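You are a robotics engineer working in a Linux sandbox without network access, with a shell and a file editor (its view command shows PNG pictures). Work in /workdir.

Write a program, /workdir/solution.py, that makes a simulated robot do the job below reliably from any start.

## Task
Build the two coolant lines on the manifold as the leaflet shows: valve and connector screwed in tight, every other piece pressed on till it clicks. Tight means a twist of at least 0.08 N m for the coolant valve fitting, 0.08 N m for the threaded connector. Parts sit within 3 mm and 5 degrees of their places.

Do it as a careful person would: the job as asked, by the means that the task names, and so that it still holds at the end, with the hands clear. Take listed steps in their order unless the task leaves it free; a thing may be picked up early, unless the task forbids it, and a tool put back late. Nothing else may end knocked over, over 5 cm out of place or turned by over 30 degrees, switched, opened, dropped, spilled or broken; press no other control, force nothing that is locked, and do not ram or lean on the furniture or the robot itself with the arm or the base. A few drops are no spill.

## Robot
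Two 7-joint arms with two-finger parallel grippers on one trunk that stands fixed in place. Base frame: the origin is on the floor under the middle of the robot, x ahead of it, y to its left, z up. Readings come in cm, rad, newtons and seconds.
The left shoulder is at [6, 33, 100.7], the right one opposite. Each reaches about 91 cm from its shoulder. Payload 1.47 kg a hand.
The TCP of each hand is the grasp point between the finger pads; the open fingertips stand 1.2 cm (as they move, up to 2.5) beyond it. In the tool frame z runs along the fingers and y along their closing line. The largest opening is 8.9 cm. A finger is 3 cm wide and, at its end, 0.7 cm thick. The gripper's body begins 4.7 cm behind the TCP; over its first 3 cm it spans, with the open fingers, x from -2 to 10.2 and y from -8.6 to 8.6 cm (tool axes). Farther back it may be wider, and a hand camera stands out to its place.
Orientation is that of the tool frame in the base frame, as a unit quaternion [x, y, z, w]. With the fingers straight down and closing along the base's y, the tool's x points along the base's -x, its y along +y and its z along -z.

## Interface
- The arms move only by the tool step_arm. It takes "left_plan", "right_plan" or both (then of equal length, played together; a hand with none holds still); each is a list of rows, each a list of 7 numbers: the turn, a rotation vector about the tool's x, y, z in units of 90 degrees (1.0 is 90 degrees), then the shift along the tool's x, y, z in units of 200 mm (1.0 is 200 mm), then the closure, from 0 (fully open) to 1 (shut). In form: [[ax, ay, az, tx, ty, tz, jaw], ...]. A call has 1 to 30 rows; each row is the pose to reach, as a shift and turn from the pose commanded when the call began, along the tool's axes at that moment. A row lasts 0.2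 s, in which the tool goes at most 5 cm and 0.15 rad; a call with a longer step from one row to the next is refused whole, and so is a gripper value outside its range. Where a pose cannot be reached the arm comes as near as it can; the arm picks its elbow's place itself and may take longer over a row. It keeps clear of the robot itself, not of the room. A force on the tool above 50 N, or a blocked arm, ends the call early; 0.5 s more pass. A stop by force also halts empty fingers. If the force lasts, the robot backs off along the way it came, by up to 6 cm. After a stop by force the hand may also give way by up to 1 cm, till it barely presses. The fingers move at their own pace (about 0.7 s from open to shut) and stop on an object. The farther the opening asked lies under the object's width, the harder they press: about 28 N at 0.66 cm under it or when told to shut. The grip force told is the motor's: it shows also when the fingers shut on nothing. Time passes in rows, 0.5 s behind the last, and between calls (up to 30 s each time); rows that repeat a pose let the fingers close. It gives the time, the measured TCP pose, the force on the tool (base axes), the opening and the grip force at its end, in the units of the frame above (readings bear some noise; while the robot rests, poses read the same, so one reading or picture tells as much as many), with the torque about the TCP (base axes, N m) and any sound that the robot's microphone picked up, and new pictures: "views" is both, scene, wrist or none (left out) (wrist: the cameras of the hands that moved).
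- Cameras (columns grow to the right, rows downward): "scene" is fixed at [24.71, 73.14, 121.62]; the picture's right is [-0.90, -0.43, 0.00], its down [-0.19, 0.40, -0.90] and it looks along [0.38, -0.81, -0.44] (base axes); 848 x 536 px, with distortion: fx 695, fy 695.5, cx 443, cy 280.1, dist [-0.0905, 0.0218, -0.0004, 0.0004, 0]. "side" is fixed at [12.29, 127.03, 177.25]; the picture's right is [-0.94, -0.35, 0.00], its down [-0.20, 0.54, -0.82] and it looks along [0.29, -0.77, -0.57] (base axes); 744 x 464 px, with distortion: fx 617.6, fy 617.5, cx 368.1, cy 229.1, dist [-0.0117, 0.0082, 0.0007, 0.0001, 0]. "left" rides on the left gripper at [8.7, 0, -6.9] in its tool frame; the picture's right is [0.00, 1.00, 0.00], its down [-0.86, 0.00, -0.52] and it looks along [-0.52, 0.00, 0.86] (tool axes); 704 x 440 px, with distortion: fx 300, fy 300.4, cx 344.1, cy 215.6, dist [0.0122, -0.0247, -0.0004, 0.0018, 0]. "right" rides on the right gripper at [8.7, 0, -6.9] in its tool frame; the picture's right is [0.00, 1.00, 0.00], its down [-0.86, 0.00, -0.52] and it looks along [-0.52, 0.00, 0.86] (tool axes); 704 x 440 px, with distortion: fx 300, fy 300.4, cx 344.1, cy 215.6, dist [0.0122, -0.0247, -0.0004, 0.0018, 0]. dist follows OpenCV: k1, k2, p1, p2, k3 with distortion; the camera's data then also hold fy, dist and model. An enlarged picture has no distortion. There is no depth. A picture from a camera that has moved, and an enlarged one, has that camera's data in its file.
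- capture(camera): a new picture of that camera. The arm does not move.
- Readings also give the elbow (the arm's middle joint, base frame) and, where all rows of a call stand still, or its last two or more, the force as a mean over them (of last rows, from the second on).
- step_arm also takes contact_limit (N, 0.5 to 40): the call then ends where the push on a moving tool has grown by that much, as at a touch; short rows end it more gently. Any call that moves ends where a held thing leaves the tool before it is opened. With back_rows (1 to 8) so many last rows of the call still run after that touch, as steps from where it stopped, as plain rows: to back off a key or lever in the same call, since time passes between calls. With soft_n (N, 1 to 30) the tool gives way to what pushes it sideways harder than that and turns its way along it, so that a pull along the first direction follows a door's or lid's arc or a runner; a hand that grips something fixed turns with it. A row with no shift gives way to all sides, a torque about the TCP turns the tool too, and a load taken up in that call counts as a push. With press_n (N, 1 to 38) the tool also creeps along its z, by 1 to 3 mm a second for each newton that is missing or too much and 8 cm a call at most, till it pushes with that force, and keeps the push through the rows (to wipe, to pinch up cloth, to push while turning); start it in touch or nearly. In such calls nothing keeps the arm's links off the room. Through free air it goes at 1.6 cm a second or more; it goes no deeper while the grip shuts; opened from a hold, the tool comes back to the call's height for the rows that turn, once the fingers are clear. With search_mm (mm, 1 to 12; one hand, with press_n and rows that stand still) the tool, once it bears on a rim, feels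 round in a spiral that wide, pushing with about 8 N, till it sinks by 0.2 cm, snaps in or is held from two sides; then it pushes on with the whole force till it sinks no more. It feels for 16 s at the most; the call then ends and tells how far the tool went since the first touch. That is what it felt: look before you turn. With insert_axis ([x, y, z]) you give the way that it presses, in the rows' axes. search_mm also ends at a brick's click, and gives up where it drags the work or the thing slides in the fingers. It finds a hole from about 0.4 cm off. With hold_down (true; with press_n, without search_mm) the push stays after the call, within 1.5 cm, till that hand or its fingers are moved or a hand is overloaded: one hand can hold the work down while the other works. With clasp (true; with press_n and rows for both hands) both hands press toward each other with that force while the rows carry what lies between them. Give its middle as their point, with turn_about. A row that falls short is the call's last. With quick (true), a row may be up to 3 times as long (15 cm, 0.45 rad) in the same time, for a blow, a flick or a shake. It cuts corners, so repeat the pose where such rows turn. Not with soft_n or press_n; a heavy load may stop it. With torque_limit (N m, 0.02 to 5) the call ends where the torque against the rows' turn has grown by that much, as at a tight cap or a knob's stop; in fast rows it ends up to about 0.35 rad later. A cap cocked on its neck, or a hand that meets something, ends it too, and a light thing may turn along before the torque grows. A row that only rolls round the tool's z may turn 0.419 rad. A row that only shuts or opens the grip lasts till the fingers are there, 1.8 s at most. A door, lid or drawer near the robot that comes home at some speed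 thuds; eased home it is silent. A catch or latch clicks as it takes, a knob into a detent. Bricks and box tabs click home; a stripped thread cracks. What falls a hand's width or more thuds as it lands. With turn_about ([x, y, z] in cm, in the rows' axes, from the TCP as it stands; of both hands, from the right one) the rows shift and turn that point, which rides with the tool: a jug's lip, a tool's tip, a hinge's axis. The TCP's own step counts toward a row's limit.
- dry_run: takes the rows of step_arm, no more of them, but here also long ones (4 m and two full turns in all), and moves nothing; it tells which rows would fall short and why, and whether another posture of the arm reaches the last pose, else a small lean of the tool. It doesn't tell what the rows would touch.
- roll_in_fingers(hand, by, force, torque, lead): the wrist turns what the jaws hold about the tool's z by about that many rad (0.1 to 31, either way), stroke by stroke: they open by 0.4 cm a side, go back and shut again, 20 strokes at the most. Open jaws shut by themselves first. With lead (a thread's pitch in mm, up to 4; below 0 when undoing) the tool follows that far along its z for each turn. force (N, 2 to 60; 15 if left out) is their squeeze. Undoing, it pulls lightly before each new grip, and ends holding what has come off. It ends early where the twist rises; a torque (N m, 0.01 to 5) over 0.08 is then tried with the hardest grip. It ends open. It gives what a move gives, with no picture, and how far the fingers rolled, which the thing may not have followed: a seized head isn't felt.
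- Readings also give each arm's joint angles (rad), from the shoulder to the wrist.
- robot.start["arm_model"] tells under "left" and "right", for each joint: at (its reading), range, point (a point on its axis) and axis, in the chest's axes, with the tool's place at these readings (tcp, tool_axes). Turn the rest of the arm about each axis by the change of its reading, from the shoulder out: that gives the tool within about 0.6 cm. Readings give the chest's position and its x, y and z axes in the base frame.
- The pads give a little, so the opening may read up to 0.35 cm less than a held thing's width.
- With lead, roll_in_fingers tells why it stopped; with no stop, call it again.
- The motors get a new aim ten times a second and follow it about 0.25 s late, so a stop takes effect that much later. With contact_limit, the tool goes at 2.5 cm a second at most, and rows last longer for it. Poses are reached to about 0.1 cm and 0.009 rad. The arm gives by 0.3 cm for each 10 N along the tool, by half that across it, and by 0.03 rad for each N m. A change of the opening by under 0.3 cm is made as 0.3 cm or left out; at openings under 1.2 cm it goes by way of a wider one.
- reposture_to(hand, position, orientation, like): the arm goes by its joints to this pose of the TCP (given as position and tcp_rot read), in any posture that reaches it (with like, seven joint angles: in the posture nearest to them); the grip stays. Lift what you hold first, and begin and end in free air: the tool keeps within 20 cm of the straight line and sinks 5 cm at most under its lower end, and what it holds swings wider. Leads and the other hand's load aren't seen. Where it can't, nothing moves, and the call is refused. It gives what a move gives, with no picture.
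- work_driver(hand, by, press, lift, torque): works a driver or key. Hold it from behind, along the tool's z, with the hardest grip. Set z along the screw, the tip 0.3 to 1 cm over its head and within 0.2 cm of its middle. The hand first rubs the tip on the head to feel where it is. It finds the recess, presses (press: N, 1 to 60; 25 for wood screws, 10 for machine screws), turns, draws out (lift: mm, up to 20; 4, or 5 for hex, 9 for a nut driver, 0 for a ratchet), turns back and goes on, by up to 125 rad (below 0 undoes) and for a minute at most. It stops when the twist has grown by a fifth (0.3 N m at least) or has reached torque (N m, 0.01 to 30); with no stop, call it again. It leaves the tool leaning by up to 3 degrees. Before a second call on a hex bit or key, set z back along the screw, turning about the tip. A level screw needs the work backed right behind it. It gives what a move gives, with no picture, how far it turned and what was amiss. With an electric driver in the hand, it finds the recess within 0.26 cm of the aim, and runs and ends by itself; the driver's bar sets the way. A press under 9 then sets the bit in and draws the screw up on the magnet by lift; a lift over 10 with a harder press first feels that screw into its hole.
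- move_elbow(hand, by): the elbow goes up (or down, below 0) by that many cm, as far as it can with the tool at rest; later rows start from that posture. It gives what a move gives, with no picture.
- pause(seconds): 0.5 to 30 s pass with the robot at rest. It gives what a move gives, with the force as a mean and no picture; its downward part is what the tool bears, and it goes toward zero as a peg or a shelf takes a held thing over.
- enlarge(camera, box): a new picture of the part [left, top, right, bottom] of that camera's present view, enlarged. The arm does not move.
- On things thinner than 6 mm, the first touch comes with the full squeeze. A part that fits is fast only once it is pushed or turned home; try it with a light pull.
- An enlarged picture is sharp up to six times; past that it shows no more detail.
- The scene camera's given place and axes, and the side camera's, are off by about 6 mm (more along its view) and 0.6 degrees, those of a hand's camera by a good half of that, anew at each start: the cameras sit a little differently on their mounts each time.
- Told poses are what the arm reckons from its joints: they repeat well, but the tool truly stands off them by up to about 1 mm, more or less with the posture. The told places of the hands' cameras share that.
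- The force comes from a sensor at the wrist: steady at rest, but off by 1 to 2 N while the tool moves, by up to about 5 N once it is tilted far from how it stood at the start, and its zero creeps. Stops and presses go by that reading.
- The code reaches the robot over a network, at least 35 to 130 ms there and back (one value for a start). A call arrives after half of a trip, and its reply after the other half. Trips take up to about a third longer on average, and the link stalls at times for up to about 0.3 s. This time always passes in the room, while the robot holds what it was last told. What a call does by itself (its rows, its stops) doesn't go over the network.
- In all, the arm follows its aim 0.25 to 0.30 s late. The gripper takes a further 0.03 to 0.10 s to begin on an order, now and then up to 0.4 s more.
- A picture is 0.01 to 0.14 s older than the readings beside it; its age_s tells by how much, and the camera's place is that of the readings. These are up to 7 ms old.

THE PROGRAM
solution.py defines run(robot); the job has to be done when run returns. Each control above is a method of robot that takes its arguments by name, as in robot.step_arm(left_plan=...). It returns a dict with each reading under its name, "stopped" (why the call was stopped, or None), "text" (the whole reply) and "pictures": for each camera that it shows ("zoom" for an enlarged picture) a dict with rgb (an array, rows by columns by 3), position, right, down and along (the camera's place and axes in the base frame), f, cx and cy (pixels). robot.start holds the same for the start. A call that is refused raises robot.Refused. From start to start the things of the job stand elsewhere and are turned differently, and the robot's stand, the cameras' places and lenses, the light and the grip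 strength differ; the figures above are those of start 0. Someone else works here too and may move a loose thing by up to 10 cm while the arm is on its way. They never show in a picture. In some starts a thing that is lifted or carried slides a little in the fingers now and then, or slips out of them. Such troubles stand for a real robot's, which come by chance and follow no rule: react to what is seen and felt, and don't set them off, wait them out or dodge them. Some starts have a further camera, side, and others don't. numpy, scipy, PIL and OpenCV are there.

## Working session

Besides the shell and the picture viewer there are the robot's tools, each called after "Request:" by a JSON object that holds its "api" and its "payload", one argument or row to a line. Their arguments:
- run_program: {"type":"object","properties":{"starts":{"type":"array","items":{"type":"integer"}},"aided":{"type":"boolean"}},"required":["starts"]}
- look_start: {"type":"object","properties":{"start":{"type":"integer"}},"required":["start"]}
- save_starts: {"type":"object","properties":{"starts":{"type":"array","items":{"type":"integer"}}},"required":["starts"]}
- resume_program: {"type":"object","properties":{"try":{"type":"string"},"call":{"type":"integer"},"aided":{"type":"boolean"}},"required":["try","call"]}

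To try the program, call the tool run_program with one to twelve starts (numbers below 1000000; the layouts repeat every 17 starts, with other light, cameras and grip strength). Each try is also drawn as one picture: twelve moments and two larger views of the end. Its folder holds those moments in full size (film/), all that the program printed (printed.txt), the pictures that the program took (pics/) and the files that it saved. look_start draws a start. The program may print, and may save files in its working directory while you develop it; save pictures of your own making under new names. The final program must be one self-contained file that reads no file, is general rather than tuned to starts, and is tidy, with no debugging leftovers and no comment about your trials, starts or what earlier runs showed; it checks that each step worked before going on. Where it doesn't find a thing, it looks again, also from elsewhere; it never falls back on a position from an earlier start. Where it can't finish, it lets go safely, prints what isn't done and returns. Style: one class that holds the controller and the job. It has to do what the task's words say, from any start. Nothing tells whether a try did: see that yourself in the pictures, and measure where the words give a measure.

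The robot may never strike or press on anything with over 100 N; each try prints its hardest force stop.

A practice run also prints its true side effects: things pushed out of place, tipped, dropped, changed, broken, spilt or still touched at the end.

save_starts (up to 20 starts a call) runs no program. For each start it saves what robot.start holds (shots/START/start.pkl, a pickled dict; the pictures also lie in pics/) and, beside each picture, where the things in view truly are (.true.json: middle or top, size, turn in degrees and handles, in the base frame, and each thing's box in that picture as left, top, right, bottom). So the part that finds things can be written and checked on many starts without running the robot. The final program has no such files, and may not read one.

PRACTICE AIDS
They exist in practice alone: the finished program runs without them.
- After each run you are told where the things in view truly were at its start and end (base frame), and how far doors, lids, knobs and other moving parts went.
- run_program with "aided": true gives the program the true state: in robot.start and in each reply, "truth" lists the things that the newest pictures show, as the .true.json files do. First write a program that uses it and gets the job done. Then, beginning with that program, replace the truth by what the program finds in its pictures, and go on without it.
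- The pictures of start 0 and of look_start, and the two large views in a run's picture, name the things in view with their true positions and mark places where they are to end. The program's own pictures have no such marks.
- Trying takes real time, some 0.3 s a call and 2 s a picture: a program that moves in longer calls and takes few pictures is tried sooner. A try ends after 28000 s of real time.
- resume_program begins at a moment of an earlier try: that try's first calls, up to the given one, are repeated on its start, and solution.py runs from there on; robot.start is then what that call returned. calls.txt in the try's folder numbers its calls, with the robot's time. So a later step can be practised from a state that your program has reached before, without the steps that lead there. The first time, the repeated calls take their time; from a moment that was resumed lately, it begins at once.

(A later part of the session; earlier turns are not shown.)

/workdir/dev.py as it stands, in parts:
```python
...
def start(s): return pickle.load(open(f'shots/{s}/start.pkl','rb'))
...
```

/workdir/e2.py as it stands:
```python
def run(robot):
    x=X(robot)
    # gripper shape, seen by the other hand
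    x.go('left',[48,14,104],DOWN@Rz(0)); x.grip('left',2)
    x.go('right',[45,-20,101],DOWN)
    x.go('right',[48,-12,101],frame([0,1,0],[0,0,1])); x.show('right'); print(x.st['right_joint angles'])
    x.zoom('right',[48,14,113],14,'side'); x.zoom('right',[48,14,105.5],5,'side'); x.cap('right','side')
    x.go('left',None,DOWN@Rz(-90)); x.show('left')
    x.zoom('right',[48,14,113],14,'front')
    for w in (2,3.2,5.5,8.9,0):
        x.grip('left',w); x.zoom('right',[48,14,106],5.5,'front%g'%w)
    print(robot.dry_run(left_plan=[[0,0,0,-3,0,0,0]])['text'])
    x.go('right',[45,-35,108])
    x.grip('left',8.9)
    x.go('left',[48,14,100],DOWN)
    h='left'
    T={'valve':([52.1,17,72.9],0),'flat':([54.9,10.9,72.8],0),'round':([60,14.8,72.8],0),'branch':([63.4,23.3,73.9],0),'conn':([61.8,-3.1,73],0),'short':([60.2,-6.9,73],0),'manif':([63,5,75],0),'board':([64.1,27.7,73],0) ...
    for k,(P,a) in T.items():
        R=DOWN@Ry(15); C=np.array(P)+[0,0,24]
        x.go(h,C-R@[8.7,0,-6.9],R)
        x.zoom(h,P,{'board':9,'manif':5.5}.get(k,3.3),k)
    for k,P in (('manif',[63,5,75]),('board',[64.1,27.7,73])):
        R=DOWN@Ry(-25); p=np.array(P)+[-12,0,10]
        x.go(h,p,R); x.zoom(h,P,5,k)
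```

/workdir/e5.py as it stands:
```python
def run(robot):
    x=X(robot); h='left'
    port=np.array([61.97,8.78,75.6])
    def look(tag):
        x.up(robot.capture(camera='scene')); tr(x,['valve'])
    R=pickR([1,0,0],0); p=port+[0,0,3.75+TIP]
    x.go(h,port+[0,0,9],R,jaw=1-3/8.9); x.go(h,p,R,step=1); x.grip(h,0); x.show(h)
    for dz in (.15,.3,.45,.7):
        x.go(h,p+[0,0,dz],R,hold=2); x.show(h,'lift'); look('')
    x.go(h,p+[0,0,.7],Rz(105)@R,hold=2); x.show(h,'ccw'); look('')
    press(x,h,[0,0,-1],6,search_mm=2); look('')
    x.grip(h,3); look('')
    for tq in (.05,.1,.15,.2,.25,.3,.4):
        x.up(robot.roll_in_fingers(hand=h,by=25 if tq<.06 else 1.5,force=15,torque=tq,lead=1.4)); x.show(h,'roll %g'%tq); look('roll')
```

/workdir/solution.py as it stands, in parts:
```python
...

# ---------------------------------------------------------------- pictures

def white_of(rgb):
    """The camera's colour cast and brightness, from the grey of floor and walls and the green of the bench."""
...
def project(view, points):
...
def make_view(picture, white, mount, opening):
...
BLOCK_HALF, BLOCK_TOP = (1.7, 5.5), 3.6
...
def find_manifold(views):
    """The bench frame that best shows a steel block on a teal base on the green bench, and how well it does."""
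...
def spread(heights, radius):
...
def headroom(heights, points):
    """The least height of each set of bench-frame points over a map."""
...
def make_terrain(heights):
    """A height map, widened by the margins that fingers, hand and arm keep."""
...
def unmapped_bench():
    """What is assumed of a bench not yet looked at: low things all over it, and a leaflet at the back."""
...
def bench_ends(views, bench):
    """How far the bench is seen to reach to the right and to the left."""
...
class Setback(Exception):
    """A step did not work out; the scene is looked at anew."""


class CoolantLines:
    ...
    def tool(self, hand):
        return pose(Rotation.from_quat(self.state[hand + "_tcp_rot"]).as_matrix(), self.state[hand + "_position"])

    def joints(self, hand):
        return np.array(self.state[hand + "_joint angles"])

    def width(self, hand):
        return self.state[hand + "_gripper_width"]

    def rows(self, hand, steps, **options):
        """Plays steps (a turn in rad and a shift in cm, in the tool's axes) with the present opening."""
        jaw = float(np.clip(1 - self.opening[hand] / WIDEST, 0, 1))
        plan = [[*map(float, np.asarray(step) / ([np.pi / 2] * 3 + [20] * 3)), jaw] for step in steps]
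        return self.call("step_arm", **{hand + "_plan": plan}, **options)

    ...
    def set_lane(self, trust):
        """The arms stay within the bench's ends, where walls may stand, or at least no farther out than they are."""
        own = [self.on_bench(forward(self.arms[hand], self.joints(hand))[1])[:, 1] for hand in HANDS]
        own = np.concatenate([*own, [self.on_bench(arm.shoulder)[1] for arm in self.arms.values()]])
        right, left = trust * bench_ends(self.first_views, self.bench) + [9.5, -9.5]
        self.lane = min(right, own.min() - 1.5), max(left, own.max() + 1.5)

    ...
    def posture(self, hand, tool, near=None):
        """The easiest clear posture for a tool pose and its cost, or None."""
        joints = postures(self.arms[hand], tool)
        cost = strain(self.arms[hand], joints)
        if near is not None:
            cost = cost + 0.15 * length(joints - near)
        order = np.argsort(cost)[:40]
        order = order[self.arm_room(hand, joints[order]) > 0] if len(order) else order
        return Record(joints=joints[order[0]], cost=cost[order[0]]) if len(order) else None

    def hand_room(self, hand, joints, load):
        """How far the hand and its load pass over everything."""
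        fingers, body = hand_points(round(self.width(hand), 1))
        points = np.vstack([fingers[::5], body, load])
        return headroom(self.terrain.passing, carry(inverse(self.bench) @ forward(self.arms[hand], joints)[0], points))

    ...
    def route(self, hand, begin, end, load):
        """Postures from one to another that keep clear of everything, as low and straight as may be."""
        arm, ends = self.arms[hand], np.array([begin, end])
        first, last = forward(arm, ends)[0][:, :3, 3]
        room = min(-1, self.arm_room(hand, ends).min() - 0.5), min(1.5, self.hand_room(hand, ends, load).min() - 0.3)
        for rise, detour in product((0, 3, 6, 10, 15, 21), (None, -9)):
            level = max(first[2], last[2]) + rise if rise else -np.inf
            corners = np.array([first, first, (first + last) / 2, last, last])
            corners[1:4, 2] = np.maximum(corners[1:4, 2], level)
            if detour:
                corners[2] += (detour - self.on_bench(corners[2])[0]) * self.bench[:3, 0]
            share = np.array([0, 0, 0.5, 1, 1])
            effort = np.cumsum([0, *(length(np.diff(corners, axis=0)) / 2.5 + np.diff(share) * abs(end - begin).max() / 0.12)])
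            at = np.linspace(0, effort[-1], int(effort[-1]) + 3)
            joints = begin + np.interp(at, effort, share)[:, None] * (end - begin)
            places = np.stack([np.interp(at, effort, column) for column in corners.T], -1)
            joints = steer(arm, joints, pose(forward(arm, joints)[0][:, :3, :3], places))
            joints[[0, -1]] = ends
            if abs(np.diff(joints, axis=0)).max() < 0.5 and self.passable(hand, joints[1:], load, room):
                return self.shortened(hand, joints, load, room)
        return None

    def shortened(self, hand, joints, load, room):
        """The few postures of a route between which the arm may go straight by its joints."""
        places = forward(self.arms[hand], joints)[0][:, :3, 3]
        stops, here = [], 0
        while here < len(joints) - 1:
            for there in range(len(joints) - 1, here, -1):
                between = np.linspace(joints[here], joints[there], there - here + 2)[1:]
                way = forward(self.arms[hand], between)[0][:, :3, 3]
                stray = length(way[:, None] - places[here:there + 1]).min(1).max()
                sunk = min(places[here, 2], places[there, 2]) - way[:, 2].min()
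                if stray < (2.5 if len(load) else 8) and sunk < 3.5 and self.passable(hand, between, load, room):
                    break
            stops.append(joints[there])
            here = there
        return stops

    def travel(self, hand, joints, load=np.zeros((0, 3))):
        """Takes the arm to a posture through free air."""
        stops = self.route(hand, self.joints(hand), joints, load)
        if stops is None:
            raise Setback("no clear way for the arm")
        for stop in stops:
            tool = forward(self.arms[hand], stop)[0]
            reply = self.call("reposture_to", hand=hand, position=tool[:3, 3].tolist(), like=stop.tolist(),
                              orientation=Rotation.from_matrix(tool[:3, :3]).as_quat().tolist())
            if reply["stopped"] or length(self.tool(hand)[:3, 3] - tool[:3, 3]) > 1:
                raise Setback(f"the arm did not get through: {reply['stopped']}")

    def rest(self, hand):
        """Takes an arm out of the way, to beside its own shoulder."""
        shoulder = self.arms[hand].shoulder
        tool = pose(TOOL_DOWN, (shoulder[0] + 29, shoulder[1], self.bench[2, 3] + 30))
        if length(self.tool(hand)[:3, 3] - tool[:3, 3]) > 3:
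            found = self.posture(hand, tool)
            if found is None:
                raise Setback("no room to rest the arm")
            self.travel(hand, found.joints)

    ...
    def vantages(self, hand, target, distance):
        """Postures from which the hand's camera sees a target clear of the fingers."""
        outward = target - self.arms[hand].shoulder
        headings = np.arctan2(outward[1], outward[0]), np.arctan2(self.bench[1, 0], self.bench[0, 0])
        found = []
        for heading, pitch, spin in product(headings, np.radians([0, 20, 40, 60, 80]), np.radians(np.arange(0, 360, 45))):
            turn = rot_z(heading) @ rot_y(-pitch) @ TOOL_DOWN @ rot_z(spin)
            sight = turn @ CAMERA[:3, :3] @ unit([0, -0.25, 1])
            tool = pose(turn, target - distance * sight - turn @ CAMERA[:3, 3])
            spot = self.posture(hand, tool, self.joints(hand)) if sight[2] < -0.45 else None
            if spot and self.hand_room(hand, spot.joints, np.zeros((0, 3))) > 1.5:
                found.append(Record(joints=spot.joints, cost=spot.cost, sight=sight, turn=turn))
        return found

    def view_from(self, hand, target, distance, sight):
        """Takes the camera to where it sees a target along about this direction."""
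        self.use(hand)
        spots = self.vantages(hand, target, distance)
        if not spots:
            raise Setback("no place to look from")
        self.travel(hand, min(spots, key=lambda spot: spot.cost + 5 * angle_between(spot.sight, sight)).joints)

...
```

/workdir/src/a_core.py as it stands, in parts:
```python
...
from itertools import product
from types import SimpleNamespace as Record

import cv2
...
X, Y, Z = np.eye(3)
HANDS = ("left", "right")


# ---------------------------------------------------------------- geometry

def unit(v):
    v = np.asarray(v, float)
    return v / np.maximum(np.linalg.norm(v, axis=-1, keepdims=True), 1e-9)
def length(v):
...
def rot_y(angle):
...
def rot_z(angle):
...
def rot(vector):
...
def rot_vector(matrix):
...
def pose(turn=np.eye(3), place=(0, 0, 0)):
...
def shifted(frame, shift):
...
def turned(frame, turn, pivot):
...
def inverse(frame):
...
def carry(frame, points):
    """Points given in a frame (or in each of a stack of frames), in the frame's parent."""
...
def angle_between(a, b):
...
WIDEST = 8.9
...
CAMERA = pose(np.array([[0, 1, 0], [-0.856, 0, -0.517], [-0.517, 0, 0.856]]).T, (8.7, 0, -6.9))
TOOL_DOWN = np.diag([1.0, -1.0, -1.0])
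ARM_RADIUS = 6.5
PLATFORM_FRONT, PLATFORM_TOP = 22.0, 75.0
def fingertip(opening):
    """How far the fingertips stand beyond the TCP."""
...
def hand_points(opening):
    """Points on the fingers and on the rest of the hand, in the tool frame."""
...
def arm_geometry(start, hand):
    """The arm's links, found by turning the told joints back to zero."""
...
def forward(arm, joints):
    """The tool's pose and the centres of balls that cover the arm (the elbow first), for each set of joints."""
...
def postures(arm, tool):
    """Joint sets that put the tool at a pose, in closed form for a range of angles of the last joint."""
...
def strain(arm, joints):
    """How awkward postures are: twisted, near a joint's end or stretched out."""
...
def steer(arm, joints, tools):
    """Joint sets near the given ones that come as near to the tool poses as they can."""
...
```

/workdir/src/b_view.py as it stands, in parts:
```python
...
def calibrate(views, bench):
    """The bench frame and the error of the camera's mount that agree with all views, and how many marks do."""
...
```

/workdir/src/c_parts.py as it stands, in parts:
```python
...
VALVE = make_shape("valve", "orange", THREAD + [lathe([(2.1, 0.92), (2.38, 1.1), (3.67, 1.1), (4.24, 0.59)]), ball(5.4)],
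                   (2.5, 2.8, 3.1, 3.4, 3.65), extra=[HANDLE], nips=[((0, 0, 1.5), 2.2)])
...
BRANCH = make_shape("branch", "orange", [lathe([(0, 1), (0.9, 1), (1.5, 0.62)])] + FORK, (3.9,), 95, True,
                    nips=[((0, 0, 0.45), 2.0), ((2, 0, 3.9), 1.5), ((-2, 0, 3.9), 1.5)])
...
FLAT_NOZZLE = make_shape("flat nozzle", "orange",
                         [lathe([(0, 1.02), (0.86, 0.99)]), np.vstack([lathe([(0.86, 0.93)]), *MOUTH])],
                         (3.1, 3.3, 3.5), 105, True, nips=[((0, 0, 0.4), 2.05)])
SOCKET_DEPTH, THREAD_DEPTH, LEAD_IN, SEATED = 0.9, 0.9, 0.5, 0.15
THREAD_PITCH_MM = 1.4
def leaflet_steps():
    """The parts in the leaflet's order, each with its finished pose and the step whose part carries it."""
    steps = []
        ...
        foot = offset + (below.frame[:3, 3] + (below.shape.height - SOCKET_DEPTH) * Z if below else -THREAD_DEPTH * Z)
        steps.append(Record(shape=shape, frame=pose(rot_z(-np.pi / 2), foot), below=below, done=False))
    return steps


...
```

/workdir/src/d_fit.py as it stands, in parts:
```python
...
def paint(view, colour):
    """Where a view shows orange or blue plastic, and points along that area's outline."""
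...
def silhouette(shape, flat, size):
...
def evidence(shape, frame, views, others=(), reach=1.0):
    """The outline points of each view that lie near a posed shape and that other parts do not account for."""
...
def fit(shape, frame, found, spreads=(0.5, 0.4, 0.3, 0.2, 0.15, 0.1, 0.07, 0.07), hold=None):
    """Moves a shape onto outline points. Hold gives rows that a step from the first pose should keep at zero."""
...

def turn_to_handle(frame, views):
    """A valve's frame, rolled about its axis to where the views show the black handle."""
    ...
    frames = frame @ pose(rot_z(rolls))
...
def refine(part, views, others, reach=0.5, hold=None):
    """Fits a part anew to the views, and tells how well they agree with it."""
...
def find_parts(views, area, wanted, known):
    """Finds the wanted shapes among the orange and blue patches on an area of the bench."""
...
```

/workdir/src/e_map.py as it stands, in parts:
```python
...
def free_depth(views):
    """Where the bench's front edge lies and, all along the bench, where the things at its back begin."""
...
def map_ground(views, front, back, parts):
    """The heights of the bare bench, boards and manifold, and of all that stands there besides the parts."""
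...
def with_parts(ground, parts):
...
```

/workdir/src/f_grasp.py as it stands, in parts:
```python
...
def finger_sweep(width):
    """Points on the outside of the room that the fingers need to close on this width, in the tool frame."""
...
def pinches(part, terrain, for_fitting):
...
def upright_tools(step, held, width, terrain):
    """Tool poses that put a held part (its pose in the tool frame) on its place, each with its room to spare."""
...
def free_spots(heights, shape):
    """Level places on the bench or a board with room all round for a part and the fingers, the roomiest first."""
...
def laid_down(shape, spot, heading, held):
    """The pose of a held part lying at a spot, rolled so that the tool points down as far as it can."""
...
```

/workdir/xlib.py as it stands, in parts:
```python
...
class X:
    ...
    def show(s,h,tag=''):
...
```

```bash
cd /workdir && cat > src/g_class.py <<'E'
# ---------------------------------------------------------------- the job

NO_LOAD = np.zeros((0, 3))
TIGHT_NM = 0.14
ATTEMPTS = 6


class Setback(Exception):
    """A step did not work out; the scene is looked at anew."""


class CoolantLines:
    def __init__(self, robot):
        self.robot = robot
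        self.state = dict(robot.start)
        self.lens = {hand: robot.start["pictures"][hand] for hand in HANDS}
        self.arms = {hand: arm_geometry(robot.start, hand) for hand in HANDS}
        self.white = {hand: white_of(self.lens[hand]["rgb"]) for hand in HANDS}
        self.mount = {hand: np.zeros(7) for hand in HANDS}
        self.bench = {hand: pose() for hand in HANDS}
        self.opening = {hand: WIDEST for hand in HANDS}
        self.hands, self.active, self.ends, self.lane = [], None, None, None
        self.steps, self.loose, self.held = leaflet_steps(), [], None
        self.ground = unmapped_bench()
        self.terrain = make_terrain(self.ground)
        self.clicks, self.setbacks, self.random = 0, 0, np.random.default_rng(0)

    # ------------------------------------------------------------ readings and plain moves

    def call(self, control, **arguments):
        try:
            reply = getattr(self.robot, control)(**arguments)
        except self.robot.Refused as refusal:
            raise Setback(f"{control} was refused: {refusal}") from refusal
        self.state.update(reply)
        self.clicks += any(word in line for line in reply["text"].splitlines() if "heard" in line for word in ("snap", "click"))
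        return reply

    def tool(self, hand):
        told = pose(Rotation.from_quat(self.state[hand + "_tcp_rot"]).as_matrix(), self.state[hand + "_position"])
        return inverse(self.bench[hand]) @ told

    def joints(self, hand):
        return np.array(self.state[hand + "_joint angles"])

    def width(self, hand):
        return self.state[hand + "_gripper_width"]

    def shoulder(self, hand):
        return carry(inverse(self.bench[hand]), self.arms[hand].shoulder)

    def rows(self, hand, steps, **options):
        """Plays steps (a turn in rad and a shift in cm, in the tool's axes) with the present opening."""
        jaw = float(np.clip(1 - self.opening[hand] / WIDEST, 0, 1))
        plan = [[*map(float, np.asarray(step) / ([np.pi / 2] * 3 + [20] * 3)), jaw] for step in steps]
        return self.call("step_arm", **{hand + "_plan": plan}, **options)

    def grip(self, hand, opening):
        self.opening[hand] = opening
        self.rows(hand, np.zeros((2, 6)))

    def glide(self, hand, goal, stride=1.5, **options):
        """Moves the tool straight to a pose, and tells whether something stopped it."""
        way = inverse(self.tool(hand)) @ goal
        turn, shift = rot_vector(way[:3, :3]), way[:3, 3]
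        count = int(np.clip(np.ceil(max(length(shift) / stride, length(turn) / 0.12)), 1, 29))
        shares = [*np.arange(1, count + 1) / count, 1]
        return self.rows(hand, np.outer(shares, [*turn, *shift]), **options)["stopped"]

    def move_freely(self, hand, goal, stride=1.5):
        """Moves the tool straight to a pose where nothing should be in its way."""
        if self.glide(hand, goal, stride, contact_limit=8) or length(self.tool(hand)[:3, 3] - goal[:3, 3]) > 0.6:
            raise Setback("the hand was held up on its way")

    def feel_in(self, hand, force, reach):
        """Presses down, feeling round for the hole under what the hand holds."""
        self.rows(hand, np.zeros((3, 6)), press_n=force, search_mm=reach, insert_axis=(-self.tool(hand)[2, :3]).tolist())

    def view(self, hand, picture):
        return make_view(picture, self.white[hand], self.mount[hand], self.width(hand), self.bench[hand])

    def look(self, hand, box):
        return self.view(hand, self.call("enlarge", camera=hand, box=[int(v) for v in box])["pictures"]["zoom"])

    def look_at(self, hand, target, radius):
        """An enlarged view of what lies around a target."""
        lens = self.lens[hand]
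        size = np.array(lens["rgb"].shape[1::-1])
        seen = carry(inverse(self.tool(hand) @ CAMERA), target)
        half = np.minimum(lens["f"] * radius / max(seen[2], 1) * np.array([1.3, 1]), size / 2)
        middle = np.clip([lens["cx"], lens["cy"]] + lens["f"] * seen[:2] / max(seen[2], 1), half, size - half)
        return self.look(hand, (*(middle - half), *(middle + half)))

    # ------------------------------------------------------------ postures and routes

    def arm_places(self, hand, joints):
        """The tool's pose and the centres of balls that cover the arm, in the bench frame."""
        tools, balls = forward(self.arms[hand], joints)
        to_bench = inverse(self.bench[hand])
        return to_bench @ tools, carry(to_bench, balls)

    def set_lane(self, trust):
        """The arms stay within the bench's ends, where walls may stand, or at least no farther out than they are."""
        own = np.concatenate([[self.shoulder(hand)[1], *self.arm_places(hand, self.joints(hand))[1][:, 1]] for hand in HANDS])
        right, left = trust * self.ends + [9.5, -9.5]
        self.lane = min(right, own.min() - 1.5), max(left, own.max() + 1.5)

    def arm_room(self, hand, joints, terrain=None):
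        """The room to spare between an arm and the bench, its ends and the robot's trunk.

        Without a terrain to plan on, the present one counts and so does the other arm.
        """
        tools, balls = self.arm_places(hand, joints)
        own = carry(self.bench[hand], balls)
        gaps_to = [balls[..., 1] - self.lane[0], self.lane[1] - balls[..., 1],
                   np.maximum(own[..., 0] - PLATFORM_FRONT, own[..., 2] - PLATFORM_TOP - 2) - ARM_RADIUS,
                   length(own[..., 5:, :2] - self.arms[hand].shoulder[:2]) - 17]
        if terrain is None:
            other = HANDS[hand == "left"]
            their_tool, theirs = self.arm_places(other, self.joints(other))
            spine = [(0, 0, -10), (7, 0, -8), (0, 0, -2)]
            mine, theirs = np.concatenate([balls, carry(tools, spine)], -2), np.vstack([theirs, carry(their_tool, spine)])
            gaps_to.append(length(mine[..., None, :] - theirs).min(-1) - 2 * ARM_RADIUS - 3)
        return np.minimum(headroom((terrain or self.terrain).arm, balls) - ARM_RADIUS, np.concatenate(gaps_to, -1).min(-1))

    def posture(self, hand, tool, near=None, terrain=None):
        """The easiest clear posture for a tool pose and its cost, or None."""
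        joints = postures(self.arms[hand], self.bench[hand] @ tool)
        cost = strain(self.arms[hand], joints)
        if near is not None:
            cost = cost + 0.15 * length(joints - near)
        order = np.argsort(cost)[:60]
        order = order[self.arm_room(hand, joints[order], terrain) > 0] if len(order) else order
        return Record(joints=joints[order[0]], cost=cost[order[0]]) if len(order) else None

    def load(self, hand):
        holds = self.held and self.held.hand == hand
        return carry(self.held.pose, self.held.part.shape.points[::9]) if holds else NO_LOAD

    def hand_room(self, hand, tools):
        """How far the hand and its load pass over everything."""
        fingers, body = hand_points(round(self.width(hand), 1))
        return headroom(self.terrain.passing, carry(tools, np.vstack([fingers[::5], body, self.load(hand)])))

    def passable(self, hand, joints, room):
        return self.arm_room(hand, joints).min() > room[0] and self.hand_room(hand, self.arm_places(hand, joints)[0]).min() > room[1]

    def route(self, hand, begin, end):
        """Postures from one to another that keep clear of everything, as low and straight as may be."""
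        ends = np.array([begin, end])
        tools = self.arm_places(hand, ends)[0]
        first, last = tools[:, :3, 3]
        room = min(-1, self.arm_room(hand, ends).min() - 0.5), min(1.5, self.hand_room(hand, tools).min() - 0.3)
        for rise, detour in product((0, 3, 6, 10, 15, 21), (None, -9)):
            corners = np.array([first, first, (first + last) / 2, last, last])
            if rise:
                corners[1:4, 2] = max(first[2], last[2]) + rise
            if detour:
                corners[2, 0] = detour
            share = np.array([0, 0, 0.5, 1, 1])
            effort = np.cumsum([0, *(length(np.diff(corners, axis=0)) / 2.5 + np.diff(share) * abs(end - begin).max() / 0.12)])
            at = np.linspace(0, effort[-1], int(effort[-1]) + 3)
            joints = begin + np.interp(at, effort, share)[:, None] * (end - begin)
            places = carry(self.bench[hand], np.stack([np.interp(at, effort, column) for column in corners.T], -1))
            joints = steer(self.arms[hand], joints, pose(forward(self.arms[hand], joints)[0][:, :3, :3], places))
            joints[[0, -1]] = ends
            if abs(np.diff(joints, axis=0)).max() < 0.5 and self.passable(hand, joints[1:], room):
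                return self.shortened(hand, joints, room)
        return None

    def shortened(self, hand, joints, room):
        """The few postures of a route between which the arm may go straight by its joints."""
        places = forward(self.arms[hand], joints)[0][:, :3, 3]
        stops, here = [], 0
        while here < len(joints) - 1:
            for there in range(len(joints) - 1, here, -1):
                between = np.linspace(joints[here], joints[there], there - here + 2)[1:]
                way = forward(self.arms[hand], between)[0][:, :3, 3]
                stray = length(way[:, None] - places[here:there + 1]).min(1).max()
                sunk = min(places[here, 2], places[there, 2]) - way[:, 2].min()
                if stray < (2.5 if self.held else 8) and sunk < 3.5 and self.passable(hand, between, room):
                    break
            stops.append(joints[there])
            here = there
        return stops

    def travel(self, hand, joints):
        """Takes the arm to a posture through free air, if need be by way of one above the bench's front."""
        stops = self.route(hand, self.joints(hand), joints)
        for pitch, beside in product((0.5, 0.0, 1.0), (0.5, 0.0)) if stops is None else ():
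            via = self.posture(hand, pose(rot_y(-pitch) @ TOOL_DOWN, (-9, beside * self.shoulder(hand)[1], 27)))
            legs = [self.route(hand, self.joints(hand), via.joints), self.route(hand, via.joints, joints)] if via else [None]
            if None not in legs:
                stops = legs[0] + legs[1]
                break
        if stops is None:
            raise Setback("no clear way for the arm")
        for stop in stops:
            tool = forward(self.arms[hand], stop)[0]
            reply = self.call("reposture_to", hand=hand, position=tool[:3, 3].tolist(), like=stop.tolist(),
                              orientation=Rotation.from_matrix(tool[:3, :3]).as_quat().tolist())
            if reply["stopped"] or length(reply[hand + "_position"] - tool[:3, 3]) > 1:
                raise Setback(f"the arm did not get through: {reply['stopped']}")

    def above(self, hand, tool, least):
        """A tool pose raised till hand and load pass over everything."""
        return shifted(tool, max(least, 1.8 - self.hand_room(hand, tool)) * Z)

    def hover(self, hand, tool, near, least):
        found = self.posture(hand, self.above(hand, tool, least), near)
        if found is None:
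            raise Setback("the arm cannot get above the place")
        self.travel(hand, found.joints)

    def rise(self, hand, least):
        self.move_freely(hand, self.above(hand, self.tool(hand), least))

    def rest(self, hand):
        """Takes an arm out of the way, to before its own shoulder."""
        shoulder = self.arms[hand].shoulder
        for ahead, inward in ((29, 0), (32, 5), (34, 10)):
            place = shoulder[0] + ahead, shoulder[1] - inward * np.sign(shoulder[1]), self.bench[hand][2, 3] + 30
            tool = inverse(self.bench[hand]) @ pose(TOOL_DOWN, place)
            if length(self.tool(hand)[:3, 3] - tool[:3, 3]) < 3:
                return
            found = self.posture(hand, tool)
            if found:
                self.travel(hand, found.joints)
                return
        raise Setback("no room to rest the arm")

    def use(self, hand):
        if self.active != hand:
            self.rest(HANDS[hand == "left"])
            self.active = hand

    # ------------------------------------------------------------ looking

    def vantages(self, hand, target, distance):
        """Postures from which the hand's camera sees a target clear of the fingers."""
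        self.use(hand)
        self.grip(hand, WIDEST)
        outward = target - self.shoulder(hand)
        found = []
        for heading, pitch, spin in product((np.arctan2(outward[1], outward[0]), 0.0, 0.7, -0.7),
                                            np.radians([0, 20, 40, 60, 80]), np.radians(np.arange(0, 360, 45))):
            turn = rot_z(heading) @ rot_y(-pitch) @ TOOL_DOWN @ rot_z(spin)
            sight = turn @ CAMERA[:3, :3] @ unit([0, -0.25, 1])
            tool = pose(turn, target - distance * sight - turn @ CAMERA[:3, 3])
            spot = self.posture(hand, tool, self.joints(hand)) if sight[2] < -0.45 and self.hand_room(hand, tool) > 1.5 else None
            if spot:
                hidden = headroom(self.terrain.fingers[2], target - np.arange(3, distance, 0.3)[:, None] * sight) < 0
                found.append(Record(joints=spot.joints, cost=spot.cost + 2 * hidden, sight=sight, turn=turn))
        return found

    def go_to_vantage(self, hand, spots, dislike):
        """Takes the camera to the best of these vantages that the arm can get to."""
        for spot in sorted(spots, key=lambda spot: spot.cost + dislike(spot))[:8]:
            if self.route(hand, self.joints(hand), spot.joints) is not None:
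                self.travel(hand, spot.joints)
                return spot
        raise Setback("no place to look from")

    def close_views(self, hand, target, radius, steepness):
        """Two near views of a target from different sides, looking down about this steeply."""
        spots = []
        for distance in (14, 18, 23, 28):
            spots += self.vantages(hand, target, distance) if len(spots) < 40 else []
        first = self.go_to_vantage(hand, spots, lambda spot: 4 * abs(spot.sight[2] + steepness))
        views = [self.look_at(hand, target, radius)]
        self.go_to_vantage(hand, spots, lambda spot: 4 * abs(spot.sight[2] + steepness) + 0.2 * length(spot.joints - first.joints)
                           + 5 * max(0, 1.0 - angle_between(spot.sight, first.sight)))
        return views + [self.look_at(hand, target, radius)]

    def nearest_hand(self, point):
        return min(self.hands, key=lambda hand: length(point - self.shoulder(hand)) - 4 * (hand == self.active))

    def find_bench(self):
        """Finds the manifold in the hands' first views, else in views with the hands turned."""
        views = [self.view(hand, self.lens[hand]) for hand in HANDS]
        for swing in (0.5, -1.0, 0.5, None):
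            bench, score = find_manifold(views)
            if score > 0.4:
                break
            if swing is None:
                raise Setback("the manifold is not to be seen")
            for hand in HANDS:
                self.glide(hand, turned(self.tool(hand), rot_z(swing), self.tool(hand)[:3, 3]), contact_limit=8)
                views.append(self.view(hand, self.call("capture", camera=hand)["pictures"][hand]))
        self.bench, self.ends = {hand: bench for hand in HANDS}, bench_ends(views, bench)
        self.set_lane(0.88)

    def calibrate_hand(self, hand):
        """Measures the bench frame, as this arm reckons it, and its camera's mount from views of the manifold."""
        target = BLOCK_TOP / 2 * Z
        spots = self.vantages(hand, target, 17) + self.vantages(hand, target, 25)
        seen, views = [], []
        while len(views) < 12:
            seen.append(self.go_to_vantage(hand, spots, lambda spot: 4 * spot.sight[2] - 2.5 * min(
                [3] + [length(rot_vector(spot.turn @ old.turn.T)) + angle_between(spot.sight, old.sight) for old in seen])))
            views.append(self.look_at(hand, target, 9))
            if len(views) in (6, 9, 12):
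                bench, mount, marks = calibrate(views, find_manifold(views, pose())[0])
                if marks >= 16:
                    self.bench[hand], self.mount[hand] = self.bench[hand] @ bench, mount
                    self.hands.append(hand)
                    return
        print(f"The {hand} camera could not be calibrated.")

    def built(self):
        return [step.part for step in self.steps if step.part]

    def terrain_with(self, parts):
        return make_terrain(with_parts(self.ground, parts))

    def remap(self):
        self.terrain = self.terrain_with(self.loose + self.built())

    def survey(self, distance=30.0):
        """Looks over the whole bench: finds the loose parts and maps all else."""
        stations = [((4, beside, 0), (0.1, 0, -1)) for beside in (-27, 0, 27)]
        stations += [((5, beside, 0), (0.65, 0.01 * beside, -1)) for beside in (-31, -11, 11, 31)]
        first = self.nearest_hand(self.tool(self.active)[:3, 3]) == "left"
        views, (height, width) = [], self.lens["left"]["rgb"].shape[:2]
        for target, sight in sorted(stations, key=lambda station: station[0][1], reverse=first):
            hand = self.nearest_hand(target)
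            try:
                self.go_to_vantage(hand, self.vantages(hand, np.array(target, float), distance),
                                   lambda spot: 5 * angle_between(spot.sight, sight) + 1.5 * (1 + spot.turn[1, 1]))
            except Setback:
                continue
            views += [self.look(hand, (left * width, 0, (left + 0.57) * width, 0.68 * height)) for left in (0, 0.43)]
        if len(views) < 6:
            raise Setback("the bench cannot be looked over")
        front, back = free_depth(views)
        wanted = [step.shape for step in self.steps if not step.part]
        self.loose = find_parts(views, (BACK > front - 2) & (BACK < back + 1) & (BESIDE < 48), wanted, self.built())
        self.ground = map_ground(views, front, back, self.loose + self.built())
        self.remap()

    def inspect(self, part, views):
        """Fits a loose part and its neighbours to near views."""
        everything = self.loose + self.built()
        for near in sorted(self.loose, key=lambda other: length(other.frame[:3, 3] - part.frame[:3, 3])):
            if length(carry(near.frame, near.shape.middle) - carry(part.frame, part.shape.middle)) < 7:
                trial = Record(shape=near.shape, frame=near.frame)
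                if refine(trial, views, [other for other in everything if other is not near]) > 0.42:
                    near.frame = trial.frame
                elif near is part:
                    raise Setback(f"the {part.shape.name} is not where it was")
        self.remap()

    # ------------------------------------------------------------ planning

    def best_pinch(self, part, others, hands, for_fitting, sequel):
        """The best way for one of the hands to take a part that also allows what is to follow, or None.

        The sequel gives the worth of what follows, or None, from a hand, the part's pose in it and the width.
        """
        terrain = self.terrain_with(others)
        options = pinches(part, terrain, for_fitting)
        for option in options:
            option.merit += 0.15 * min(self.setbacks, 3) * self.random.normal()
        plans, settled, worth = [], set(), {}
        for option in sorted(options, key=lambda option: -option.merit):
            held, attitude = inverse(option.tool) @ part.frame, np.round(option.tool[:3, :3], 2).tobytes()
            for hand in hands if attitude not in settled else ():
                key = hand, *np.round(8 * held[:3, 2]), *np.round(4 * held[:3, 3])
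                if key not in worth:
                    worth[key] = sequel(hand, held, option.width)
                if worth[key] is not None:
                    settled.add(attitude)
                    found = self.posture(hand, option.tool, terrain=terrain)
                    if found and self.posture(hand, shifted(option.tool, 6 * Z), terrain=terrain):
                        plans.append(Record(**vars(option), hand=hand, joints=found.joints, held=held,
                                            value=option.merit + worth[key] - 0.4 * found.cost + 0.2 * (hand == self.active)))
            if len(plans) > 24:
                break
        return max(plans, key=lambda plan: plan.value, default=None)

    def best_tool(self, hand, tools, terrain, near=None):
        """Of tool poses with their merit, the best one that the arm reaches, or None."""
        plans = []
        outward = unit((tools[0][0][:3, 3] - self.shoulder(hand)) * [1, 1, 0]) if tools else None
        for tool, merit in sorted(tools, key=lambda entry: -entry[1] - entry[0][:3, 2] @ outward):
            found = self.posture(hand, tool, near, terrain) if len(plans) < 5 else None
            if found and self.posture(hand, shifted(tool, 5 * Z), terrain=terrain):
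                plans.append(Record(tool=tool, joints=found.joints, value=merit - 0.4 * found.cost))
        return max(plans, key=lambda plan: plan.value, default=None)

    def fitting_pinch(self, part, step, hands):
        """The best way to take a part from where it lies straight to its place, with the earlier steps done."""
        others = [other for other in self.loose if other is not part]
        others += [earlier.part or earlier for earlier in self.steps[:self.steps.index(step)]]
        terrain = self.terrain_with(others)

        def sequel(hand, held, width):
            plan = self.best_tool(hand, upright_tools(step, held, width, terrain), terrain)
            return plan and plan.value

        return self.best_pinch(part, others, hands, True, sequel)

    def step_of(self, part):
        """The last step that may still need this part."""
        return [step for step in self.steps if step.shape is part.shape and not step.part][-1]

    def handy_places(self, part):
        """Some free spots and headings at which a part would lie ready for its step."""
        others = [other for other in self.loose if other is not part]
        heights, step, places = with_parts(self.ground, others + self.built()), self.step_of(part), []
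        kept, self.loose = self.loose, others
        for spot in free_spots(heights, part.shape)[:8]:
            for heading in np.radians([0, 180, 90, 270, 45, 135, 225, 315]) if len(places) < 4 else ():
                trial = Record(shape=part.shape, frame=laid_down(part.shape, spot, heading, pose(rot(np.pi / 2 * X))))
                if headroom(spread(heights, 0.8), carry(trial.frame, part.shape.skin)) > -0.1 and len(places) < 4:
                    plan = self.fitting_pinch(trial, step, self.hands)
                    if plan and plan.merit > (1.0 if part.shape is FLAT_NOZZLE else 2.0):
                        places.append((spot, heading))
        self.loose = kept
        return places

    def laying_tools(self, shape, places, held, width, terrain):
        """Tool poses that lay a held part down at these places, each with its merit."""
        tools = []
        for rank, (spot, heading) in enumerate(places):
            tool = laid_down(shape, spot, heading, held) @ inverse(held)
            drop = max(0, TIP_GAP - headroom(terrain.fingers[2], carry(tool, finger_sweep(round(width, 1)))))
            if drop < 0.5 and headroom(terrain.hand, carry(tool, hand_points(round(width + 1, 1))[1])) > 0.6:
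                tools.append((shifted(tool, drop * Z), -0.1 * rank - 2 * drop))
        return tools

    def moving_pinch(self, part, places, hands):
        """The best way to take a part to one of these places."""
        others = [other for other in self.loose if other is not part] + self.built()
        terrain = self.terrain_with(others)

        def sequel(hand, held, width):
            plan = self.best_tool(hand, self.laying_tools(part.shape, places, held, width, terrain), terrain)
            return plan and plan.value

        return self.best_pinch(part, others, hands, False, sequel)

    def ease(self, part, others):
        """The merit of the best way to pick a part up at all among these others."""
        plan = self.best_pinch(part, others, self.hands, False, lambda *_: 0.0)
        return plan.merit if plan else -np.inf

    # ------------------------------------------------------------ handling

    def take(self, part, planner):
        """Looks closely at a loose part and picks it up as the planner (given the hands to choose from) says."""
        plan = planner(self.hands)
        if plan is None:
            return False
        hand, middle = plan.hand, carry(part.frame, part.shape.middle)
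        views = self.close_views(hand, middle, 7.0, 0.87)
        self.inspect(part, views)
        plan = planner([hand])
        if plan is None:
            return False
        self.hover(hand, plan.tool, plan.joints, 5.5)
        views.append(self.look_at(hand, middle, 7.0))
        if coverage(part.shape, part.frame, views[-1]) < 0.7:
            raise Setback(f"the {part.shape.name} has been moved")
        self.grip(hand, plan.opening)
        self.move_freely(hand, shifted(plan.tool, -2.2 * plan.down))
        shallow = plan.depth < 0.3
        self.move_freely(hand, shifted(plan.tool, -0.5 * plan.down), 0.5) if shallow else None
        touched = self.glide(hand, shifted(plan.tool, 0.35 * shallow * plan.down), 0.06 if shallow else 0.25, contact_limit=3)
        miss = (self.tool(hand) - plan.tool)[:3, 3]
        if touched:
            self.glide(hand, shifted(self.tool(hand), -0.02 * plan.down))
        if -miss @ plan.down > max(0.2, plan.depth - 0.3):
            raise Setback(f"the fingers met something beside the {part.shape.name}")
        self.grip(hand, 0.0)
        if not -0.5 - 0.8 * (part.shape is VALVE) < self.width(hand) - plan.width < 0.3 + 0.8 * (part.shape is VALVE):
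            raise Setback(f"the fingers did not close on the {part.shape.name}")
        slid = (self.tool(hand) - plan.tool)[:3, 3] @ plan.tool[:3, :3] * [1, 0, 1]
        self.held = Record(hand=hand, part=part, pose=shifted(plan.held, -slid), width=self.width(hand))
        self.loose.remove(part)
        self.remap()
        self.move_freely(hand, shifted(self.tool(hand), -1.5 * plan.down), 0.5)
        self.rise(hand, 3.5)
        self.check_hold()
        return True

    def check_hold(self):
        """Makes sure that the part is still in the fingers, and sees how it sits there."""
        hand, shape = self.held.hand, self.held.part.shape
        if abs(self.width(hand) - self.held.width) > 0.5:
            raise Setback(f"the {shape.name} slipped out of the fingers")
        tool = self.tool(hand)
        frame = tool @ self.held.pose
        view = self.look_at(hand, carry(frame, shape.middle), shape.radius + 1.2)
        firm = np.array([0.7, 0.7 if shape is VALVE else 3.0, 0.7, 2.5, 2.5, 2.5])[:, None] * np.kron(np.eye(2), tool[:3, :3].T)
        for spreads in ((0.6, 0.4, 0.3, 0.2), (0.15, 0.1, 0.07, 0.07, 0.05)):
            frame = fit(shape, frame, evidence(shape, frame, [view], self.loose + self.built(), 2 * spreads[0]), spreads, firm)
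        if coverage(shape, frame, view) < 0.7:
            raise Setback(f"the {shape.name} is not seen in the fingers")
        self.held.pose = inverse(tool) @ frame

    def release(self):
        """Opens the fingers, and tells where the part is left."""
        hand, part = self.held.hand, self.held.part
        part.frame, self.held = self.tool(hand) @ self.held.pose, None
        self.grip(hand, min(WIDEST, self.width(hand) + 0.15 + 2 * PLAY))
        return part

    def lay_down(self, places):
        hand = self.held.hand
        tools = self.laying_tools(self.held.part.shape, places, self.held.pose, self.held.width, self.terrain)
        plan = self.best_tool(hand, tools, self.terrain, self.joints(hand))
        if plan is None:
            raise Setback(f"no place to lay the {self.held.part.shape.name} down")
        self.hover(hand, plan.tool, plan.joints, 4.0)
        self.move_freely(hand, shifted(plan.tool, 1.2 * Z))
        self.glide(hand, shifted(plan.tool, -0.1 * Z), 0.15, contact_limit=2.5)
        self.loose.append(self.release())
        self.remap()
        self.rise(hand, 4.0)

    def relocate(self, part, depth=2):
        """Moves a part to where it lies ready for its step, after any neighbour that is in the fingers' way."""
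        places = self.handy_places(part)
        if not places:
            raise Setback(f"no free place for the {part.shape.name}")
        if self.take(part, lambda hands: self.moving_pinch(part, places, hands)):
            self.lay_down(places)
            return
        others = [other for other in self.loose if other is not part]
        near = [other for other in others if length(other.frame[:3, 3] - part.frame[:3, 3]) < 10]
        if not near or not depth:
            raise Setback(f"the fingers cannot get at the {part.shape.name}")
        self.relocate(max(near, key=lambda gone: (self.ease(part, [o for o in others if o is not gone] + self.built()),
                                                  -length(gone.frame[:3, 3] - part.frame[:3, 3]))), depth - 1)

    def make_way(self, step):
        """Moves away the parts that could no longer be picked up once this step's part stands."""
        for part in list(self.loose):
            if length(part.frame[:2, 3] - step.frame[:2, 3]) < 17 and self.step_of(part) is not step:
                after = self.ease(part, self.built() + [step])
                if after < 1.5 and after < self.ease(part, self.built()) - 0.4:
                    self.relocate(part)

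    def fetch(self, step):
        for _ in range(4):
            parts = [part for part in self.loose if part.shape is step.shape]
            if not parts:
                raise Setback(f"the {step.shape.name} is not to be found")
            parts.sort(key=lambda part: length(part.frame[:2, 3]))
            for part in parts:
                if self.take(part, lambda hands: self.fitting_pinch(part, step, hands)):
                    return
            self.relocate(parts[0])
        raise Setback(f"the {step.shape.name} cannot be taken in a way that fits")

    def set_on(self, step):
        """Stands the held part in its port or on its ball; one that goes on a ball is pressed as hard as the grip bears."""
        hand, name = self.held.hand, step.shape.name
        plan = self.best_tool(hand, upright_tools(step, self.held.pose, self.held.width, self.terrain), self.terrain, self.joints(hand))
        if plan is None:
            raise Setback(f"the {name} is not held in a way that fits")
        foot = plan.tool @ self.held.pose
        self.hover(hand, plan.tool, plan.joints, 3.0)
        self.move_freely(hand, shifted(plan.tool, 2.5 * Z))
        self.check_hold()
        options = [tool for tool, _ in upright_tools(step, self.held.pose, self.held.width, self.terrain)]
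        goal = min(options, key=lambda tool: length(rot_vector(tool[:3, :3] @ plan.tool[:3, :3].T)), default=None)
        if goal is None or length(rot_vector(goal[:3, :3] @ plan.tool[:3, :3].T)) > 0.6:
            raise Setback(f"the {name} has slid in the fingers")
        self.move_freely(hand, shifted(goal, 1.8 * Z), 0.5)
        self.move_freely(hand, shifted(goal, 1.3 * Z), 0.25)
        self.glide(hand, shifted(goal, -0.25 * Z), 0.1, contact_limit=4)

        def standing_high():
            return (self.tool(hand) @ self.held.pose - foot)[2, 3] > 0.25 + SEATED * bool(step.below)

        if standing_high():
            self.feel_in(hand, 8, 4)
        if standing_high():
            raise Setback(f"the {name} did not find its place")
        clicks = self.clicks
        if step.below:
            self.glide(hand, shifted(self.tool(hand), -0.55 * Z), 0.04, contact_limit=22)
        step.part, step.done = self.release(), self.clicks > clicks
        step.part.frame[:3, 3] = foot[:3, 3]
        self.remap()
        self.rise(hand, 2.0)

    def reach_down(self, place, turns, opening, twist=0.0):
        """Brings a hand above a place, fingertips down, in one of these headings; it may have to twist from there."""
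        plans = []
        for hand, turn in product(self.hands, turns):
            tool = pose(rot_z(turn) @ TOOL_DOWN, place + fingertip(opening) * Z)
            found = [self.posture(hand, turned(tool, rot_z(share * twist), place), terrain=self.terrain) for share in (0, 0.5, 1)]
            if all(found) and abs(found[0].joints - found[2].joints).max() < abs(twist) + 0.8:
                plans.append((sum(f.cost for f in found) / 3 + 0.1 * length(found[0].joints - self.joints(hand))
                              - 0.5 * (hand == self.active), hand, tool, found[0].joints))
        if not plans:
            raise Setback("no arm reaches the place from above")
        _, hand, tool, joints = min(plans, key=lambda plan: plan[0])
        self.use(hand)
        self.hover(hand, tool, joints, 3.0)
        self.grip(hand, opening)
        return hand, tool

    def screw_in(self, step):
        """Takes a fitting that stands in its port by its ball, turns a valve's handle to the front, and tightens it."""
        turn = step.frame[:3, :3] @ step.part.frame[:3, :3].T
        twist = np.arctan2(turn[1, 0], turn[0, 0]) if step.shape is VALVE else 0.0
        nip = step.part.frame[2, 3] + step.shape.height - 1.0
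        hand, tool = self.reach_down(np.array([*step.frame[:2, 3], nip]), np.radians(np.arange(0, 360, 30)), 2.8, twist)
        self.move_freely(hand, shifted(tool, 1.5 * Z))
        self.move_freely(hand, tool, 0.3)
        self.grip(hand, 0.0)
        if abs(self.width(hand) - 1.4) > 0.3:
            raise Setback(f"the fingers did not close on the {step.shape.name}'s ball")
        if abs(twist) > 0.05 and step.part.frame[2, 3] > step.frame[2, 3] + 0.25:
            raised = shifted(tool, (LEAD_IN + 0.25) * Z)
            self.move_freely(hand, raised, 0.2)
            self.move_freely(hand, turned(raised, rot_z(twist), tool[:3, 3]))
            self.glide(hand, turned(tool, rot_z(twist), tool[:3, 3]), 0.1, contact_limit=4)
            if self.tool(hand)[2, 3] > tool[2, 3] + 0.2:
                self.feel_in(hand, 6, 3)
        for _ in range(3):
            reply = self.call("roll_in_fingers", hand=hand, by=25, force=15, torque=TIGHT_NM, lead=THREAD_PITCH_MM)
            if "rose to the torque" in reply["text"]:
                step.done = True
                break
        self.grip(hand, 3.0)
        self.rise(hand, 2.0)

    def press_on(self, step):
        """Presses a part that sits on its ball down with the fingertips, till it clicks."""
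        top = step.frame[:3, 3] + step.shape.height * Z
        turns = np.radians([0, 180] if step.shape.wide else np.arange(0, 360, 30))
        hand, tool = self.reach_down(top, turns, 3.3 if step.shape is BRANCH else 0.0)
        self.move_freely(hand, shifted(tool, 0.8 * Z))
        clicks = self.clicks
        for force in (26, 12):
            if self.clicks == clicks:
                self.glide(hand, shifted(tool, -1.4 * Z), 0.07, contact_limit=force)
        step.done = self.clicks > clicks
        self.glide(hand, shifted(tool, 1.5 * Z))
        self.rise(hand, 1.0)

    def examine(self, step):
        """Looks at a step's place, notes how its part stands there, and tells how far that is from finished."""
        middle = carry(step.frame, step.shape.middle)
        views = self.close_views(self.nearest_hand(middle), middle, step.shape.radius + 2.5, 0.55)
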